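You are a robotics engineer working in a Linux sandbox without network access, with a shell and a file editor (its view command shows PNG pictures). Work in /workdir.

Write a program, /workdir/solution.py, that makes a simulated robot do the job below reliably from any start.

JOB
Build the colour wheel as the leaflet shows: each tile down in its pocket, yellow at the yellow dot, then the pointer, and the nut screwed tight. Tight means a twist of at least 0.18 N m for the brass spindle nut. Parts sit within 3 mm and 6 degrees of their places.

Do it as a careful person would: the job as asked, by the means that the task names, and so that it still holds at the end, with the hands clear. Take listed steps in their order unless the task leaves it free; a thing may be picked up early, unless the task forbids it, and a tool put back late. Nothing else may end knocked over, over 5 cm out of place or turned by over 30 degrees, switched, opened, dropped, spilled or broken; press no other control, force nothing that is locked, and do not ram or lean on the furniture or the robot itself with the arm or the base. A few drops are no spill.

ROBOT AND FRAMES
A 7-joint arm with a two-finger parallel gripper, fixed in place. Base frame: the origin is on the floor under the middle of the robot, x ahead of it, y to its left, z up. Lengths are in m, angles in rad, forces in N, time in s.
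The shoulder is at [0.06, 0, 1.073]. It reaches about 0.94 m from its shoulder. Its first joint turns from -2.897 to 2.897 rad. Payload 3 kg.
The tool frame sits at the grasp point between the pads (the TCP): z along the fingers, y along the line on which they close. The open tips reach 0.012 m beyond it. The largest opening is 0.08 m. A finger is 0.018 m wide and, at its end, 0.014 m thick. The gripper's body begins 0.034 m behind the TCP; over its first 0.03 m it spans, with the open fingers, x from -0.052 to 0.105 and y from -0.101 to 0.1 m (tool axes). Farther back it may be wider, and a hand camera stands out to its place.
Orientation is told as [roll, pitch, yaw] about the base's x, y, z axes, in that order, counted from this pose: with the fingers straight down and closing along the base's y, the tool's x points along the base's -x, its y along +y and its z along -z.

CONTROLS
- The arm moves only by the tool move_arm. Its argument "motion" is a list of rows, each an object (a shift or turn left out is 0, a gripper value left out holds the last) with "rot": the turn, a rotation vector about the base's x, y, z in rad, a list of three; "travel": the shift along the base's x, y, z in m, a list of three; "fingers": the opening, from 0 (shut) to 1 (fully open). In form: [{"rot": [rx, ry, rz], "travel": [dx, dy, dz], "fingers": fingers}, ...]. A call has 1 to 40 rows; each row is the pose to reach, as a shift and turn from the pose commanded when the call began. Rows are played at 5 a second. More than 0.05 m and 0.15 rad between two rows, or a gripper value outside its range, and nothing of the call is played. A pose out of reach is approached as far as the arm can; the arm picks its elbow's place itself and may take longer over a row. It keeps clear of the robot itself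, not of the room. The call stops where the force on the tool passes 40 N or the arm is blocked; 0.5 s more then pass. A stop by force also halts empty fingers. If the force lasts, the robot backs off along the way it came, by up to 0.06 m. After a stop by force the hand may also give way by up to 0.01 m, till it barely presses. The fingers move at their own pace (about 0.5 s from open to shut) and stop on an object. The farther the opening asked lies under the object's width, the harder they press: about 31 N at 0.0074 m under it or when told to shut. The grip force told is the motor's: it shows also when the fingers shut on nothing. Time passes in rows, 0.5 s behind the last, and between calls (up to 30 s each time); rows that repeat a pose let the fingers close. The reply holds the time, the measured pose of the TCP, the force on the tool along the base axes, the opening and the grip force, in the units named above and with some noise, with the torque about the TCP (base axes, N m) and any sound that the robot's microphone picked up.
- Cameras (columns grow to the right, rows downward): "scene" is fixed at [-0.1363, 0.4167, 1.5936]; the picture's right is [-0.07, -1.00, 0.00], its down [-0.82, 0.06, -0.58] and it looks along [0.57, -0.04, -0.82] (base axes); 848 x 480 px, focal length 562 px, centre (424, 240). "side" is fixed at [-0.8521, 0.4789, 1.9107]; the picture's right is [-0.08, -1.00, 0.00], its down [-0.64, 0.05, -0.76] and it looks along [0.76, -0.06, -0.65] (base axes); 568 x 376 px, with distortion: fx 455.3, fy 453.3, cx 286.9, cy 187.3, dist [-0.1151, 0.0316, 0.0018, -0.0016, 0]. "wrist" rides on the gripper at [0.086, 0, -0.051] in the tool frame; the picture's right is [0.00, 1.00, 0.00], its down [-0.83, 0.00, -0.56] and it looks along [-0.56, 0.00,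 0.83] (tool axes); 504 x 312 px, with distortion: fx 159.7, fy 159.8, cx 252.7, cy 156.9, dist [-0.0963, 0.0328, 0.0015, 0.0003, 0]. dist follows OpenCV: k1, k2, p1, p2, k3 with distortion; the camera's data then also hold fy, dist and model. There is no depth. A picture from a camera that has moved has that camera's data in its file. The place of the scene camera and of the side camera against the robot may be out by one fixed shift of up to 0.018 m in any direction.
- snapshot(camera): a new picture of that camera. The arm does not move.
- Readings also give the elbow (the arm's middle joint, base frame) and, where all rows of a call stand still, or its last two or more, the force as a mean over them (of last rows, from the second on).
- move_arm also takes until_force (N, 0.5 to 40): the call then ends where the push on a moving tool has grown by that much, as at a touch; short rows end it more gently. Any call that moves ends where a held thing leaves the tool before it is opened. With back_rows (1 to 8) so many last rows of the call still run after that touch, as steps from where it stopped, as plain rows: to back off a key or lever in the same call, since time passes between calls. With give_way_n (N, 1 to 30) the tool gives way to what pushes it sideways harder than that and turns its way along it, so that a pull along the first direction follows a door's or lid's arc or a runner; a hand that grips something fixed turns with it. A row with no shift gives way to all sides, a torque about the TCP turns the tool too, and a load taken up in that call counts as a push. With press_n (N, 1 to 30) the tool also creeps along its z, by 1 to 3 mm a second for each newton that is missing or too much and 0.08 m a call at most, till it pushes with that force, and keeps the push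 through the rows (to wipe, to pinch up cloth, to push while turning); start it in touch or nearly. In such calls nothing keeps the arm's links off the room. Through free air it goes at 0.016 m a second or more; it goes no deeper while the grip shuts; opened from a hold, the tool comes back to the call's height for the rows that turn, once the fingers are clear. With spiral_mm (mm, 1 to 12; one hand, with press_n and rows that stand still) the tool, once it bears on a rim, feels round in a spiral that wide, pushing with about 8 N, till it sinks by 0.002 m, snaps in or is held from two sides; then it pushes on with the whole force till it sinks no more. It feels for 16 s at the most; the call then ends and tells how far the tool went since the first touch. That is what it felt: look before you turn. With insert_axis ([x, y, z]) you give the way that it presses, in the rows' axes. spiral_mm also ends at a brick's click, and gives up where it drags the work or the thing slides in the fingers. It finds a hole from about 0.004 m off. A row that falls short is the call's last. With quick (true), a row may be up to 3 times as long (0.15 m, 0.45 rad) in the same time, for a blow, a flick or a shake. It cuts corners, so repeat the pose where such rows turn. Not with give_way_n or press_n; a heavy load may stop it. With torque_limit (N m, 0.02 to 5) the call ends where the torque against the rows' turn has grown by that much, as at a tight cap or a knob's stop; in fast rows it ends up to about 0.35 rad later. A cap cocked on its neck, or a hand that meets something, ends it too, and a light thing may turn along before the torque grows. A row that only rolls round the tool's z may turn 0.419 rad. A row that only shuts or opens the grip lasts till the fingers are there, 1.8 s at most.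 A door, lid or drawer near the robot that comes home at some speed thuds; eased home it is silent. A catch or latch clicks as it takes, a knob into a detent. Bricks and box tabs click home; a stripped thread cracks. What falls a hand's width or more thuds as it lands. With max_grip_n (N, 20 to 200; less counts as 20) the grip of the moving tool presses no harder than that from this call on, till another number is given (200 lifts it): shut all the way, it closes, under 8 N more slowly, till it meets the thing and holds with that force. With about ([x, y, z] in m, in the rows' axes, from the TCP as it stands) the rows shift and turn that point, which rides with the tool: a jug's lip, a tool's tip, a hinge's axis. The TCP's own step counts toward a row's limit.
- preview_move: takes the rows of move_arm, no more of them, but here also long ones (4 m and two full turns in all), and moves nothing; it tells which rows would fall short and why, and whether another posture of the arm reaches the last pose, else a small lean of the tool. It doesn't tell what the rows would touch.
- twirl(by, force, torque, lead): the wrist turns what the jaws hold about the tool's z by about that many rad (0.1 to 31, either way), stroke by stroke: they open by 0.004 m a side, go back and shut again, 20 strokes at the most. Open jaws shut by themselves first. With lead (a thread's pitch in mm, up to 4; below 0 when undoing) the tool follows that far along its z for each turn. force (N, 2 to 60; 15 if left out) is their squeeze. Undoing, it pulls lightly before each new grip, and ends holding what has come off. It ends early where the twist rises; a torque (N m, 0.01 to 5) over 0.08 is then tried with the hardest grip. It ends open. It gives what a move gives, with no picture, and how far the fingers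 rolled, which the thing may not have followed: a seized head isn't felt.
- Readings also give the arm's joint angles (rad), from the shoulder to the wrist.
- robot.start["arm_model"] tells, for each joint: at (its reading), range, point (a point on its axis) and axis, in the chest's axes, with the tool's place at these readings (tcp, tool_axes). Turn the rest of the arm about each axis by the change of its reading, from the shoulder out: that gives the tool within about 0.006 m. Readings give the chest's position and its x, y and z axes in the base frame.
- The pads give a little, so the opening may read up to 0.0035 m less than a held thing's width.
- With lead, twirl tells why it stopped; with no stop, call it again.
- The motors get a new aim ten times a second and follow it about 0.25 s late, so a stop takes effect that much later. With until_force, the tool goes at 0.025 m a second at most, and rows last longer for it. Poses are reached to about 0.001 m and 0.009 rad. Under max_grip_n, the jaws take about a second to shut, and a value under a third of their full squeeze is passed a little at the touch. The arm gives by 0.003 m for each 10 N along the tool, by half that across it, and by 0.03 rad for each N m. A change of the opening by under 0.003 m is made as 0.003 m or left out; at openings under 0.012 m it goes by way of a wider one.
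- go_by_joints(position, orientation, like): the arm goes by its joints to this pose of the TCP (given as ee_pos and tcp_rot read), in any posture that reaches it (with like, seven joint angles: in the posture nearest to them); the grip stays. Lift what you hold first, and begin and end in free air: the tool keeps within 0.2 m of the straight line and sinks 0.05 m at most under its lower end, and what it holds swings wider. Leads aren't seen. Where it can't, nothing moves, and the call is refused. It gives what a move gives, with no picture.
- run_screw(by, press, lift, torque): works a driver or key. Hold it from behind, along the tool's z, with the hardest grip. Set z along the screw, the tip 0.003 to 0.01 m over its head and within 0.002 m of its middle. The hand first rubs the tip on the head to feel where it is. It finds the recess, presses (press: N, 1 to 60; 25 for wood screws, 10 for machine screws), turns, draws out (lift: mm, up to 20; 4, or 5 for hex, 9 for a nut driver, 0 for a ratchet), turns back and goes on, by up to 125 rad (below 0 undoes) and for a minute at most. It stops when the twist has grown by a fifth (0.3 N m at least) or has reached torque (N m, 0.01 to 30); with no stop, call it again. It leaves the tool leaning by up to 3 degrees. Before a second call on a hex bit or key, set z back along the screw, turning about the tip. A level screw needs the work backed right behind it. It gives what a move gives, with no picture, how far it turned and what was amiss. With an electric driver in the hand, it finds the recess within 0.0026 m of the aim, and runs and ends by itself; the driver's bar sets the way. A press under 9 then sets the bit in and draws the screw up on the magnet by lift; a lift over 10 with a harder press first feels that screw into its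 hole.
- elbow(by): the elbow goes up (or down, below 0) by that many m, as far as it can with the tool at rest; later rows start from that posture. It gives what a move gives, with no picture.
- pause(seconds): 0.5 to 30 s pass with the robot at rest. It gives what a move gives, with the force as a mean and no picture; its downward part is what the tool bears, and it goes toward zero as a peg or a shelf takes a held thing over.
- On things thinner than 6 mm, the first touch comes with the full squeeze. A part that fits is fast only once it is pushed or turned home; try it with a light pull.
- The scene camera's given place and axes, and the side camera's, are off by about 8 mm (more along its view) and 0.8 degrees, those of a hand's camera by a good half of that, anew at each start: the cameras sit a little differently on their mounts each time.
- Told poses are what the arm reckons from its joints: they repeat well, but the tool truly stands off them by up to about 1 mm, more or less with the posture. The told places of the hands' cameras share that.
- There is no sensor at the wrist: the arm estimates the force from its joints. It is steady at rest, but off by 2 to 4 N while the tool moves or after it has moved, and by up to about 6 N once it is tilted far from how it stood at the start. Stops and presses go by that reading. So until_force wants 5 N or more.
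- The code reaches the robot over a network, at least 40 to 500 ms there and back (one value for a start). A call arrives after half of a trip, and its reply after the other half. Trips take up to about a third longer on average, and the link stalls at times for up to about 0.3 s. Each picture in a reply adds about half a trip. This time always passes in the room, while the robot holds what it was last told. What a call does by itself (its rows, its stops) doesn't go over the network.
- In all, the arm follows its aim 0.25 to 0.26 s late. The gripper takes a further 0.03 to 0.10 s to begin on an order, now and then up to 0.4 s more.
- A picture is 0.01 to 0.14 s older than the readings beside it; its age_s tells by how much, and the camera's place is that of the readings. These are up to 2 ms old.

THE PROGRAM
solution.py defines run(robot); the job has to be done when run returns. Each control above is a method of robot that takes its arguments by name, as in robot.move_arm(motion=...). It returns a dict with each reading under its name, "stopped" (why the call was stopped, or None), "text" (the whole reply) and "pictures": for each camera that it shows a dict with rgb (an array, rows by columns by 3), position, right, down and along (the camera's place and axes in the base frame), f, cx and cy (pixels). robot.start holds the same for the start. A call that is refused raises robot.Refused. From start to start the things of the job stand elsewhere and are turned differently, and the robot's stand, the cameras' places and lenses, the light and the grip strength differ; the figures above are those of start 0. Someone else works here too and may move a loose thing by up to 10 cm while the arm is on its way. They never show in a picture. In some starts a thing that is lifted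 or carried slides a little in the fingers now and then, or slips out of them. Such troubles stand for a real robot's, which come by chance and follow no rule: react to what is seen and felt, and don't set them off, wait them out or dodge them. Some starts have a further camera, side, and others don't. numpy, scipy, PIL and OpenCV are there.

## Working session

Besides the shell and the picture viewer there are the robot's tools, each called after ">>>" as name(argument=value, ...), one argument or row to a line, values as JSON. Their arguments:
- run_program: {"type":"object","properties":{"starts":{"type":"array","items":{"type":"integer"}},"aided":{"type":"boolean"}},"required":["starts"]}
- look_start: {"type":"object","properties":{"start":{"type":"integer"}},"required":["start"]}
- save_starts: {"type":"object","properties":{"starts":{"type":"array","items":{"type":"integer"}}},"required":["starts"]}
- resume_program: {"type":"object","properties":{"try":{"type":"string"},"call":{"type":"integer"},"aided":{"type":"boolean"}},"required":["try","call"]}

Start 0 reads:
time: 0.0
ee_pos: [0.4502, -0.0067, 0.9899]
tcp_rot: [0.0, -0.002, 0.0]
force: [0.0, 0.0, 0.0]
torque: [0.0, 0.0, 0.0]
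width: 0.0799
finger_force: 0.2
joint angles: [-0.007, -0.365, -0.01, 2.683, -0.005, 0.822, -0.012]
elbow: [0.0251, -0.001, 1.3981]
chest position: [-0.0, -0.0001, 1.0731]
chest axes: [[1.0, 0.0, 0.0], [0.0, 1.0, 0.0], [0.0, 0.0, 1.0]]
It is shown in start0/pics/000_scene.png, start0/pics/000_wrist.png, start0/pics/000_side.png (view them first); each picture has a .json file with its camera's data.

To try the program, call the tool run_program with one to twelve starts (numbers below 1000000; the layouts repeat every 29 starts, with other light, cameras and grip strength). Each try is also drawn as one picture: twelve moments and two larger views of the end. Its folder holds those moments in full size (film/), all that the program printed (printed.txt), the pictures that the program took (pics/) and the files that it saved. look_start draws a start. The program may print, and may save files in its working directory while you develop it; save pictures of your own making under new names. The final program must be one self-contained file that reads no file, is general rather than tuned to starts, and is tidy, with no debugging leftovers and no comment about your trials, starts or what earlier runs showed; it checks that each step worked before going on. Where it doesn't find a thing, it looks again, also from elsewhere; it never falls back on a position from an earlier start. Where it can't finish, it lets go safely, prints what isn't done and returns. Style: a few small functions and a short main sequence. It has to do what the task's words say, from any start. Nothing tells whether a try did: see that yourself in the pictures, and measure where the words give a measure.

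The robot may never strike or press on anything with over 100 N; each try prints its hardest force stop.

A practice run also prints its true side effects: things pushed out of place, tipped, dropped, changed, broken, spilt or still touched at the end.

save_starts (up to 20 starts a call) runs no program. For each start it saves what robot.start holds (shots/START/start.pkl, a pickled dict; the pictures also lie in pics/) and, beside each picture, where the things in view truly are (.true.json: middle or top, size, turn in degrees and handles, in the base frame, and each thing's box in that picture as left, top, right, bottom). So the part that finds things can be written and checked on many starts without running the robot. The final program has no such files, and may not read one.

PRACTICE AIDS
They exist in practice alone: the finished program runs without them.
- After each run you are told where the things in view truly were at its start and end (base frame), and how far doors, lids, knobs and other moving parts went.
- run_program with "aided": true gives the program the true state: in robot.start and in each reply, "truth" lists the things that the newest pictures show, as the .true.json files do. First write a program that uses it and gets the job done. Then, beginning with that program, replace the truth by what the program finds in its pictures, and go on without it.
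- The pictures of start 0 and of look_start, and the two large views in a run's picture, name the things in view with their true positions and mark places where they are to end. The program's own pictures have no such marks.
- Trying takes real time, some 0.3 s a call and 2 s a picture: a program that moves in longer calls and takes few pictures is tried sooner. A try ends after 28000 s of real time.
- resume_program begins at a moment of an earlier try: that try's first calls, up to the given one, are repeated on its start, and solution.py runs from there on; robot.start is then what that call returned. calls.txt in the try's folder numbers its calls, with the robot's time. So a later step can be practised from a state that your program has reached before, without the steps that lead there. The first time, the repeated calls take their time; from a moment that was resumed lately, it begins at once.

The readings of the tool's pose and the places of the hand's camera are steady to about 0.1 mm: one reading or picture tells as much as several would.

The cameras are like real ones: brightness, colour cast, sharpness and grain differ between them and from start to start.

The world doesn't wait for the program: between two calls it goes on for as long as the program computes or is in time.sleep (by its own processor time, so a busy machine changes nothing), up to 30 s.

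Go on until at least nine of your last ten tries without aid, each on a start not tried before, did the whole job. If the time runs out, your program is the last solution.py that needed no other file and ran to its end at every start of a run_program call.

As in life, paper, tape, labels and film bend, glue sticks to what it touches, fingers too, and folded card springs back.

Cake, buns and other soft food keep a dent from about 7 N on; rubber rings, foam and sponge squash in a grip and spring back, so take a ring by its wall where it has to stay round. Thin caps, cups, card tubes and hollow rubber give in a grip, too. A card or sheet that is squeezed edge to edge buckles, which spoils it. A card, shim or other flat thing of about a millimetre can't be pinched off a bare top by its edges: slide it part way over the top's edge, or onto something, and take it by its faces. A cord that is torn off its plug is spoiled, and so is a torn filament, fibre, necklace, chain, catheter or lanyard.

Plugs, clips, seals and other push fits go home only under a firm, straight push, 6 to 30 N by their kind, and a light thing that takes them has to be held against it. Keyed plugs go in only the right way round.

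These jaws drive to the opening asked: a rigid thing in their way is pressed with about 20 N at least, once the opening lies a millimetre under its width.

```bash
cd /workdir; ls -laR . | head -50; cat start0/pics/*.json; nproc; python3 -c "import cv2, scipy, numpy; print(cv2.__version__, scipy.__version__, numpy.__version__)"
```

```text
.:
total 16
drwxr-xr-x  4 agent agent 4096 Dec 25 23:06 .
drwxr-xr-x 22 root  root  4096 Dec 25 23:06 ..
drwxr-xr-x  2 agent agent 4096 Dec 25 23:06 pics
drwxr-xr-x  3 agent agent 4096 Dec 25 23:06 start0

./pics:
total 8
drwxr-xr-x 2 agent agent 4096 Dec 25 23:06 .
drwxr-xr-x 4 agent agent 4096 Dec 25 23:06 ..

./start0:
total 12
drwxr-xr-x 3 agent agent 4096 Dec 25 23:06 .
drwxr-xr-x 4 agent agent 4096 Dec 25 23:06 ..
drwxr-xr-x 2 agent agent 4096 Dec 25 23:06 pics

./start0/pics:
total 1248
drwxr-xr-x 2 agent agent   4096 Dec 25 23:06 .
drwxr-xr-x 3 agent agent   4096 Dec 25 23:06 ..
-rw-r--r-- 1 agent agent    200 Jan  1  1970 000_scene.json
-rw-r--r-- 1 agent agent 606856 Jan  1  1970 000_scene.png
-rw-r--r-- 1 agent agent    278 Jan  1  1970 000_side.json
-rw-r--r-- 1 agent agent 394078 Jan  1  1970 000_side.png
-rw-r--r-- 1 agent agent    274 Jan  1  1970 000_wrist.json
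-rw-r--r-- 1 agent agent 246880 Jan  1  1970 000_wrist.png
{"position": [-0.1363, 0.4167, 1.5936], "right": [-0.0679, -0.9977, 0.0], "down": [-0.8158, 0.0555, -0.5757], "along": [0.5744, -0.0391, -0.8176], "f": 562.3, "cx": 424.0, "cy": 240.0, "age_s": 0.028}{"position": [-0.8521, 0.4789, 1.9107], "right": [-0.0813, -0.9967, 0.0], "down": [-0.6439, 0.0525, -0.7633], "along": [0.7607, -0.0621, -0.6461], "f": 455.3, "cx": 286.9, "cy": 187.3, "fy": 453.3, "dist": [-0.1151, 0.0316, 0.0018, -0.0016, 0], "model": "radial", "age_s": 0.02}{"position": [0.3644, -0.0069, 1.0405], "right": [0.0011, 1.0, -0.0006], "down": [0.826, -0.0006, 0.5637], "along": [0.5637, -0.0012, -0.826], "f": 159.7, "cx": 252.7, "cy": 156.9, "fy": 159.8, "dist": [-0.0963, 0.0328, 0.0015, 0.0003, 0], "model": "radial", "age_s": 0.037}2
4.12.0 1.16.1 2.3.5
```

View /workdir/start0/pics/000_scene.png

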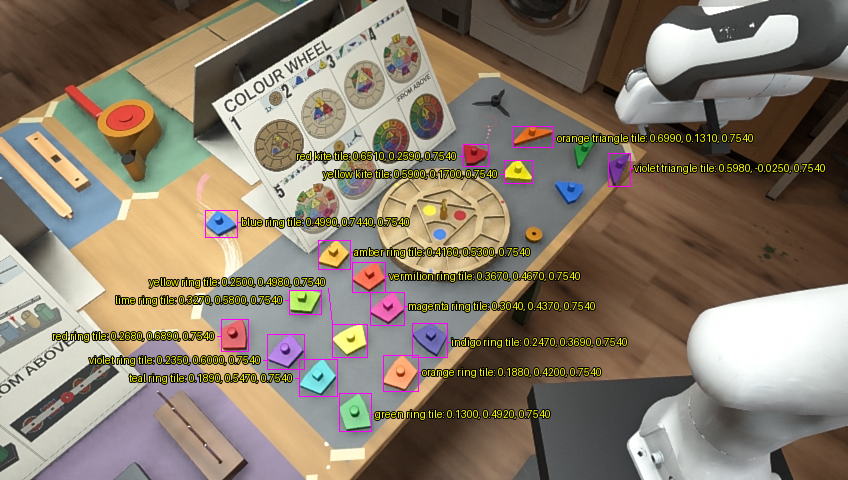

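View /workdir/start0/pics/000_wrist.png

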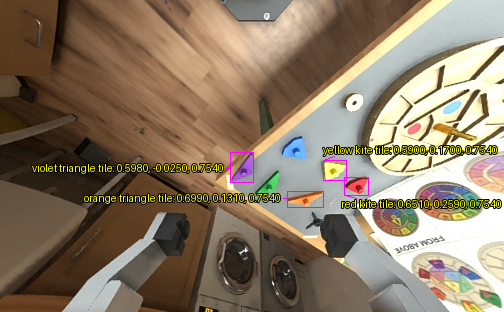

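View /workdir/start0/pics/000_side.png

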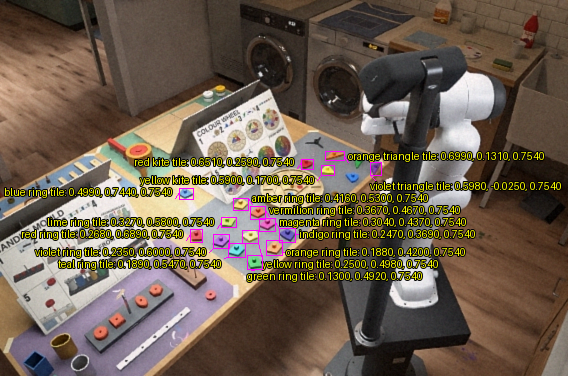

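>>> save_starts(
  starts=[0,1,2,3,4,5,6,7,8,9,10,11,12,13,14,15,16,17,18,19],
)

```text
shots/0: start.pkl, pics/000_scene.true.json, pics/000_wrist.true.json, pics/000_side.true.json
shots/1: start.pkl, pics/000_scene.true.json, pics/000_wrist.true.json, pics/000_side.true.json
shots/2: start.pkl, pics/000_scene.true.json, pics/000_wrist.true.json, pics/000_side.true.json
shots/3: start.pkl, pics/000_scene.true.json, pics/000_wrist.true.json, pics/000_side.true.json
shots/4: start.pkl, pics/000_scene.true.json, pics/000_wrist.true.json, pics/000_side.true.json
shots/5: start.pkl, pics/000_scene.true.json, pics/000_wrist.true.json, pics/000_side.true.json
shots/6: start.pkl, pics/000_scene.true.json, pics/000_wrist.true.json, pics/000_side.true.json
shots/7: start.pkl, pics/000_scene.true.json, pics/000_wrist.true.json, pics/000_side.true.json
shots/8: start.pkl, pics/000_scene.true.json, pics/000_wrist.true.json, pics/000_side.true.json
shots/9: start.pkl, pics/000_scene.true.json, pics/000_wrist.true.json, pics/000_side.true.json
shots/10: start.pkl, pics/000_scene.true.json, pics/000_wrist.true.json, pics/000_side.true.json
shots/11: start.pkl, pics/000_scene.true.json, pics/000_wrist.true.json, pics/000_side.true.json
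shots/12: start.pkl, pics/000_scene.true.json, pics/000_wrist.true.json, pics/000_side.true.json
shots/13: start.pkl, pics/000_scene.true.json, pics/000_wrist.true.json, pics/000_side.true.json
shots/14: start.pkl, pics/000_scene.true.json, pics/000_wrist.true.json, pics/000_side.true.json
shots/15: start.pkl, pics/000_scene.true.json, pics/000_wrist.true.json, pics/000_side.true.json
shots/16: start.pkl, pics/000_scene.true.json, pics/000_wrist.true.json, pics/000_side.true.json
shots/17: start.pkl, pics/000_scene.true.json, pics/000_wrist.true.json, pics/000_side.true.json
shots/18: start.pkl, pics/000_scene.true.json, pics/000_wrist.true.json, pics/000_side.true.json
shots/19: start.pkl, pics/000_scene.true.json, pics/000_wrist.true.json, pics/000_side.true.json
```

```bash
cd /workdir; ls -R shots/0 shots/1; cat shots/0/pics/000_scene.true.json; echo; python3 -c "
import pickle
s=pickle.load(open('shots/0/start.pkl','rb'))
for k,v in s.items():
    if k!='pictures': print(k, repr(v)[:3000])
for k,v in s['pictures'].items():
    print(k,{a:(b.shape if hasattr(b,'shape') else b) for a,b in v.items()})
"
```

```text
shots/0:
pics
start.pkl

shots/0/pics:
000_scene.json
000_scene.png
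000_scene.true.json
000_side.json
000_side.png
000_side.true.json
000_wrist.json
000_wrist.png
000_wrist.true.json

shots/1:
pics
start.pkl

shots/1/pics:
000_scene.json
000_scene.png
000_scene.true.json
000_side.json
000_side.png
000_side.true.json
000_wrist.json
000_wrist.png
000_wrist.true.json
{"time_s": 0.0, "things": [{"name": "yellow ring tile", "centre": [0.25, 0.498, 0.754], "size": [0.054, 0.038, 0.028], "yaw": -63.0, "tilt": 0, "foot_top_z": [0.74, 0.768], "box": [332, 324, 367, 357]}, {"name": "amber ring tile", "centre": [0.416, 0.53, 0.754], "size": [0.054, 0.038, 0.028], "yaw": -36.0, "tilt": 0, "foot_top_z": [0.74, 0.768], "box": [318, 240, 350, 269]}, {"name": "orange ring tile", "centre": [0.188, 0.42, 0.754], "size": [0.054, 0.038, 0.028], "yaw": -37.0, "tilt": 0, "foot_top_z": [0.74, 0.768], "box": [383, 355, 418, 391]}, {"name": "vermilion ring tile", "centre": [0.367, 0.467, 0.754], "size": [0.054, 0.038, 0.028], "yaw": -53.0, "tilt": 0, "foot_top_z": [0.74, 0.768], "box": [352, 262, 385, 292]}, {"name": "red ring tile", "centre": [0.268, 0.689, 0.754], "size": [0.054, 0.038, 0.028], "yaw": -167.0, "tilt": 0, "foot_top_z": [0.74, 0.768], "box": [221, 319, 248, 351]}, {"name": "magenta ring tile", "centre": [0.304, 0.437, 0.754], "size": [0.054, 0.038, 0.028], "yaw": -50.0, "tilt": 0, "foot_top_z": [0.74, 0.768], "box": [370, 292, 404, 325]}, {"name": "violet ring tile", "centre": [0.235, 0.6, 0.754], "size": [0.054, 0.038, 0.028], "yaw": -39.0, "tilt": 0, "foot_top_z": [0.74, 0.768], "box": [267, 334, 304, 369]}, {"name": "indigo ring tile", "centre": [0.247, 0.369, 0.754], "size": [0.054, 0.038, 0.028], "yaw": 44.0, "tilt": 0, "foot_top_z": [0.74, 0.768], "box": [412, 323, 447, 357]}, {"name": "blue ring tile", "centre": [0.499, 0.744, 0.754], "size":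 [0.054, 0.038, 0.028], "yaw": -132.0, "tilt": 0, "foot_top_z": [0.74, 0.768], "box": [205, 210, 237, 237]}, {"name": "teal ring tile", "centre": [0.189, 0.547, 0.754], "size": [0.054, 0.038, 0.028], "yaw": -40.0, "tilt": 0, "foot_top_z": [0.74, 0.768], "box": [299, 359, 337, 396]}, {"name": "green ring tile", "centre": [0.13, 0.492, 0.754], "size": [0.054, 0.038, 0.028], "yaw": -160.0, "tilt": 0, "foot_top_z": [0.74, 0.768], "box": [339, 393, 371, 431]}, {"name": "lime ring tile", "centre": [0.327, 0.58, 0.754], "size": [0.054, 0.038, 0.028], "yaw": -98.0, "tilt": 0, "foot_top_z": [0.74, 0.768], "box": [289, 290, 321, 314]}, {"name": "yellow kite tile", "centre": [0.59, 0.17, 0.754], "size": [0.056, 0.052, 0.028], "yaw": 140.0, "tilt": 0, "foot_top_z": [0.74, 0.768], "box": [504, 160, 532, 183]}, {"name": "orange triangle tile", "centre": [0.699, 0.131, 0.754], "size": [0.09, 0.031, 0.028], "yaw": -71.0, "tilt": 0, "foot_top_z": [0.74, 0.768], "box": [513, 126, 553, 147]}, {"name": "red kite tile", "centre": [0.651, 0.259, 0.754], "size": [0.056, 0.052, 0.028], "yaw": -57.0, "tilt": 0, "foot_top_z": [0.74, 0.768], "box": [463, 144, 488, 166]}, {"name": "violet triangle tile", "centre": [0.598, -0.025, 0.754], "size": [0.09, 0.031, 0.028], "yaw": -33.0, "tilt": 0, "foot_top_z": [0.74, 0.768], "box": [608, 153, 630, 186]}]}
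stopped None
text 'time: 0.0\nee_pos: [0.4502, -0.0067, 0.9899]\ntcp_rot: [0.0, -0.002, 0.0]\nforce: [0.0, 0.0, 0.0]\ntorque: [0.0, 0.0, 0.0]\nwidth: 0.0799\nfinger_force: 0.2\njoint angles: [-0.007, -0.365, -0.01, 2.683, -0.005, 0.822, -0.012]\nelbow: [0.0251, -0.001, 1.3981]\nchest position: [-0.0, -0.0001, 1.0731]\nchest axes: [[1.0, 0.0, 0.0], [0.0, 1.0, 0.0], [0.0, 0.0, 1.0]]'
time 0.0
ee_pos [0.4502, -0.0067, 0.9899]
tcp_rot [0.0, -0.002, 0.0]
force [0.0, 0.0, 0.0]
torque [0.0, 0.0, 0.0]
width 0.0799
finger_force 0.2
joint angles [-0.007, -0.365, -0.01, 2.683, -0.005, 0.822, -0.012]
elbow [0.0251, -0.001, 1.3981]
chest position [-0.0, -0.0001, 1.0731]
chest axes [[1.0, 0.0, 0.0], [0.0, 1.0, 0.0], [0.0, 0.0, 1.0]]
arm_model {'at': [-0.00646, -0.36408, -0.01117, 2.68327, -0.00593, 0.82153, -0.01204], 'range': [[-2.86234, 2.86234], [-1.72788, 1.72788], [-2.86234, 2.86234], [0.10472, 3.03687], [-2.86234, 2.86234], [-0.57596, 3.12414], [-3.64774, 2.07694]], 'point': [[0.06, 0.0, 0.0], [0.06, 0.0, 0.0], [-0.0525, 0.0007, 0.2953], [0.0245, -0.0007, 0.3247], [0.362, -0.0056, 0.1238], [0.362, -0.0056, 0.1238], [0.4501, -0.0068, 0.0169]], 'axis': [[0.0, 0.0, 1.0], [0.0064, 1.0, 0.0], [-0.3561, 0.0023, 0.9344], [0.0169, 0.9999, 0.004], [0.7328, -0.0097, -0.6804], [0.0129, 0.9999, -0.0003], [0.0009, -0.0004, -1.0]], 'slides': [False, False, False, False, False, False, False], 'tcp': [0.4502, -0.0068, -0.0831], 'tool_axes': [[-1.0, 0.0008, -0.0009], [0.0008, 1.0, -0.0004], [0.0009, -0.0004, -1.0]]}
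scene {'position': (3,), 'right': (3,), 'down': (3,), 'along': (3,), 'f': 562.3, 'cx': 424.0, 'cy': 240.0, 'age_s': 0.028, 'rgb': (480, 848, 3)}
wrist {'position': (3,), 'right': (3,), 'down': (3,), 'along': (3,), 'f': 159.7, 'cx': 252.7, 'cy': 156.9, 'fy': 159.8, 'dist': (5,), 'model': 'radial', 'age_s': 0.037, 'rgb': (312, 504, 3)}
side {'position': (3,), 'right': (3,), 'down': (3,), 'along': (3,), 'f': 455.3, 'cx': 286.9, 'cy': 187.3, 'fy': 453.3, 'dist': (5,), 'model': 'radial', 'age_s': 0.02, 'rgb': (376, 568, 3)}
```

>>> save_starts(
  starts=[20,21,22,23,24,25,26,27,28],
)

```text
shots/20: start.pkl, pics/000_scene.true.json, pics/000_wrist.true.json, pics/000_side.true.json
shots/21: start.pkl, pics/000_scene.true.json, pics/000_wrist.true.json, pics/000_side.true.json
shots/22: start.pkl, pics/000_scene.true.json, pics/000_wrist.true.json, pics/000_side.true.json
shots/23: start.pkl, pics/000_scene.true.json, pics/000_wrist.true.json, pics/000_side.true.json
shots/24: start.pkl, pics/000_scene.true.json, pics/000_wrist.true.json, pics/000_side.true.json
shots/25: start.pkl, pics/000_scene.true.json, pics/000_wrist.true.json, pics/000_side.true.json
shots/26: start.pkl, pics/000_scene.true.json, pics/000_wrist.true.json, pics/000_side.true.json
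shots/27: start.pkl, pics/000_scene.true.json, pics/000_wrist.true.json, pics/000_side.true.json
shots/28: start.pkl, pics/000_scene.true.json, pics/000_wrist.true.json, pics/000_side.true.json
```

```bash
cd /workdir; mkdir -p v; python3 -c "
import pickle,cv2,numpy as np
ims=[]
for i in range(29):
    s=pickle.load(open(f'shots/{i}/start.pkl','rb'))
    im=s['pictures']['scene']['rgb'][:,:,::-1].copy()
    cv2.putText(im,str(i),(10,40),0,1.2,(0,255,255),2)
    ims.append(im)
    p=s['pictures']
    print(i,s['ee_pos'],s['tcp_rot'],s['chest position'],p['scene']['position'],p['scene']['f'],im.shape,p['wrist']['f'],p['wrist']['rgb'].shape,list(p))
ims+= [ims[0]*0]
for k in range(5):
    a=ims[k*6:k*6+6]
    cv2.imwrite(f'v/sheet{k}.png',np.vstack([np.hstack(a[j*2:j*2+2]) for j in range(3)]))
s=pickle.load(open(f'shots/0/start.pkl','rb'))
im=s['pictures']['scene']['rgb'][:,:,::-1]
cv2.imwrite('v/a.png',cv2.resize(im[0:290,190:650],None,fx=3.5,fy=3.5,interpolation=cv2.INTER_CUBIC))
"
```

```text
0 [0.4502, -0.0067, 0.9899] [0.0, -0.002, 0.0] [-0.0, -0.0001, 1.0731] [-0.1363  0.4167  1.5936] 562.3 (480, 848, 3) 159.7 (312, 504, 3) ['scene', 'wrist', 'side']
1 [0.3512, 0.4361, 1.0298] [0.0, 0.0, -0.002] [-0.0002, 0.0001, 1.073] [ 0.7737 -1.0109  1.7324] 659.4 (480, 848, 3) 159.7 (312, 504, 3) ['scene', 'wrist', 'side']
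2 [0.1632, 0.3453, 1.0224] [0.0, 0.0, 0.0] [-0.0002, -0.0001, 1.0729] [ 0.82   -0.6831  1.8433] 590.6 (480, 848, 3) 159.7 (312, 504, 3) ['scene', 'wrist', 'side']
3 [0.2553, 0.351, 1.0268] [0.0, 0.0, 0.0] [-0.0001, -0.0001, 1.0729] [ 0.6511 -0.2742  1.6061] 447.3 (480, 848, 3) 159.7 (312, 504, 3) ['scene', 'wrist', 'side']
4 [0.3635, 0.3217, 1.026] [0.0, 0.0, 0.0] [0.0001, -0.0, 1.0729] [-0.0182 -1.3266  1.7923] 659.4 (480, 848, 3) 159.7 (312, 504, 3) ['scene', 'wrist', 'side']
5 [0.3834, -0.2972, 1.0354] [0.0, 0.0, 0.0] [-0.0, -0.0002, 1.073] [0.2337 0.4893 1.5666] 523.4 (480, 848, 3) 159.7 (312, 504, 3) ['scene', 'wrist', 'side']
6 [0.0959, 0.4208, 1.0507] [0.0, 0.0, 0.0] [-0.0, -0.0, 1.073] [ 0.7038 -0.2068  1.6348] 396.3 (480, 848, 3) 159.7 (312, 504, 3) ['scene', 'wrist', 'side']
7 [0.4135, 0.3607, 1.0309] [0.0, 0.0, 0.0] [0.0001, -0.0, 1.0729] [-0.8404  0.5963  2.031 ] 659.4 (480, 848, 3) 159.7 (312, 504, 3) ['scene', 'wrist', 'side']
8 [0.3895, 0.1289, 1.0788] [0.002, 0.002, -0.001] [-0.0, 0.0, 1.073] [-0.705   0.5963  2.1109] 659.4 (480, 848, 3) 159.7 (312, 504, 3) ['scene', 'wrist', 'side']
9 [0.0949, 0.4178, 1.0542] [0.0, 0.0, 0.0] [0.0, 0.0001, 1.0731] [ 0.4498 -0.1513  1.6844] 409.9 (480, 848, 3) 159.7 (312, 504, 3) ['scene', 'wrist', 'side']
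10 [0.1248, 0.521, 1.0848] [0.002, -0.002, 0.0] [-0.0001, -0.0001, 1.073] [ 0.6297 -0.5419  1.7845] 620.9 (480, 848, 3) 159.7 (312, 504, 3) ['scene', 'wrist', 'side']
11 [0.4699, -0.1078, 1.0421] [0.0, 0.0, 0.0] [0.0001, -0.0003, 1.073] [0.2519 0.6569 1.4454] 541.0 (480, 848, 3) 159.7 (312, 504, 3) ['scene', 'wrist', 'side']
12 [0.4481, 0.3262, 1.0096] [0.0, 0.0, 0.0] [0.0001, 0.0001, 1.0729] [ 0.5916 -0.4286  1.3666] 513.4 (480, 848, 3) 159.7 (312, 504, 3) ['scene', 'wrist', 'side']
13 [0.3833, 0.106, 1.0926] [0.001, 0.0, 0.002] [-0.0002, 0.0, 1.073] [-0.3665  0.4862  1.4199] 594.2 (480, 848, 3) 159.7 (312, 504, 3) ['scene', 'wrist', 'side']
14 [0.1025, 0.3909, 1.0055] [0.002, 0.0, -0.002] [0.0, 0.0001, 1.0729] [ 0.5108 -0.9693  1.9785] 659.4 (480, 848, 3) 159.7 (312, 504, 3) ['scene', 'wrist', 'side']
15 [0.3181, -0.2038, 1.0768] [0.0, 0.0, 0.0] [-0.0001, -0.0002, 1.0731] [0.1949 0.4804 1.6234] 659.4 (480, 848, 3) 159.7 (312, 504, 3) ['scene', 'wrist', 'side']
16 [0.3981, 0.2174, 1.0185] [0.0, 0.0, -0.002] [-0.0001, -0.0002, 1.073] [ 0.8084 -0.3264  1.4783] 471.8 (480, 848, 3) 159.7 (312, 504, 3) ['scene', 'wrist', 'side']
17 [0.4712, 0.1157, 1.0268] [-0.002, -0.002, 0.004] [0.0, 0.0, 1.073] [-0.5248  0.378   1.7364] 659.4 (480, 848, 3) 159.7 (312, 504, 3) ['scene', 'wrist', 'side']
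18 [0.2721, 0.3395, 0.9998] [0.0, 0.0, 0.0] [-0.0001, 0.0, 1.073] [ 0.4982 -0.3486  1.4773] 464.5 (480, 848, 3) 159.7 (312, 504, 3) ['scene', 'wrist', 'side']
19 [0.3824, 0.409, 1.0447] [0.0, 0.0, 0.0] [0.0, -0.0002, 1.073] [ 0.6276 -0.3936  1.5062] 436.9 (480, 848, 3) 159.7 (312, 504, 3) ['scene', 'wrist', 'side']
20 [0.4056, 0.205, 1.063] [0.0, 0.0, 0.0] [0.0, 0.0002, 1.0731] [-0.2638  0.4147  1.5452] 605.1 (480, 848, 3) 159.7 (312, 504, 3) ['scene', 'wrist', 'side']
21 [0.3978, -0.1684, 1.047] [0.0, 0.0, 0.0] [-0.0, 0.0002, 1.073] [0.2979 0.3834 1.6323] 573.4 (480, 848, 3) 159.7 (312, 504, 3) ['scene', 'wrist', 'side']
22 [0.4215, 0.2399, 1.0569] [0.0, 0.0, 0.0] [-0.0001, 0.0001, 1.0729] [-0.2058  0.3407  1.6469] 659.3 (480, 848, 3) 159.7 (312, 504, 3) ['scene', 'wrist', 'side']
23 [0.4299, 0.2742, 1.0834] [0.0, 0.0, 0.0] [0.0001, -0.0002, 1.073] [ 0.7994 -0.6245  1.7477] 594.2 (480, 848, 3) 159.7 (312, 504, 3) ['scene', 'wrist', 'side']
24 [0.1819, 0.399, 0.9902] [0.0, 0.0, -0.001] [0.0002, -0.0001, 1.073] [ 0.5703 -0.1788  1.5732] 434.1 (480, 848, 3) 159.7 (312, 504, 3) ['scene', 'wrist', 'side']
25 [0.4259, 0.2325, 1.0553] [0.0, 0.0, 0.0] [-0.0001, -0.0, 1.073] [-0.2756  0.6022  1.3953] 519.5 (480, 848, 3) 159.7 (312, 504, 3) ['scene', 'wrist', 'side']
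26 [0.3865, 0.4055, 1.038] [0.002, -0.002, -0.002] [-0.0002, 0.0001, 1.073] [ 0.1433 -0.5395  1.4516] 483.9 (480, 848, 3) 159.7 (312, 504, 3) ['scene', 'wrist', 'side']
27 [0.2643, 0.3729, 1.0574] [0.0, -0.007, 0.005] [-0.0, -0.0, 1.0731] [ 0.4254 -0.2063  1.6758] 458.2 (480, 848, 3) 159.7 (312, 504, 3) ['scene', 'wrist', 'side']
28 [0.4018, 0.2721, 1.041] [0.0, 0.0, 0.0] [-0.0, 0.0001, 1.073] [ 0.6222 -0.4166  1.4182] 456.7 (480, 848, 3) 159.7 (312, 504, 3) ['scene', 'wrist', 'side']
```

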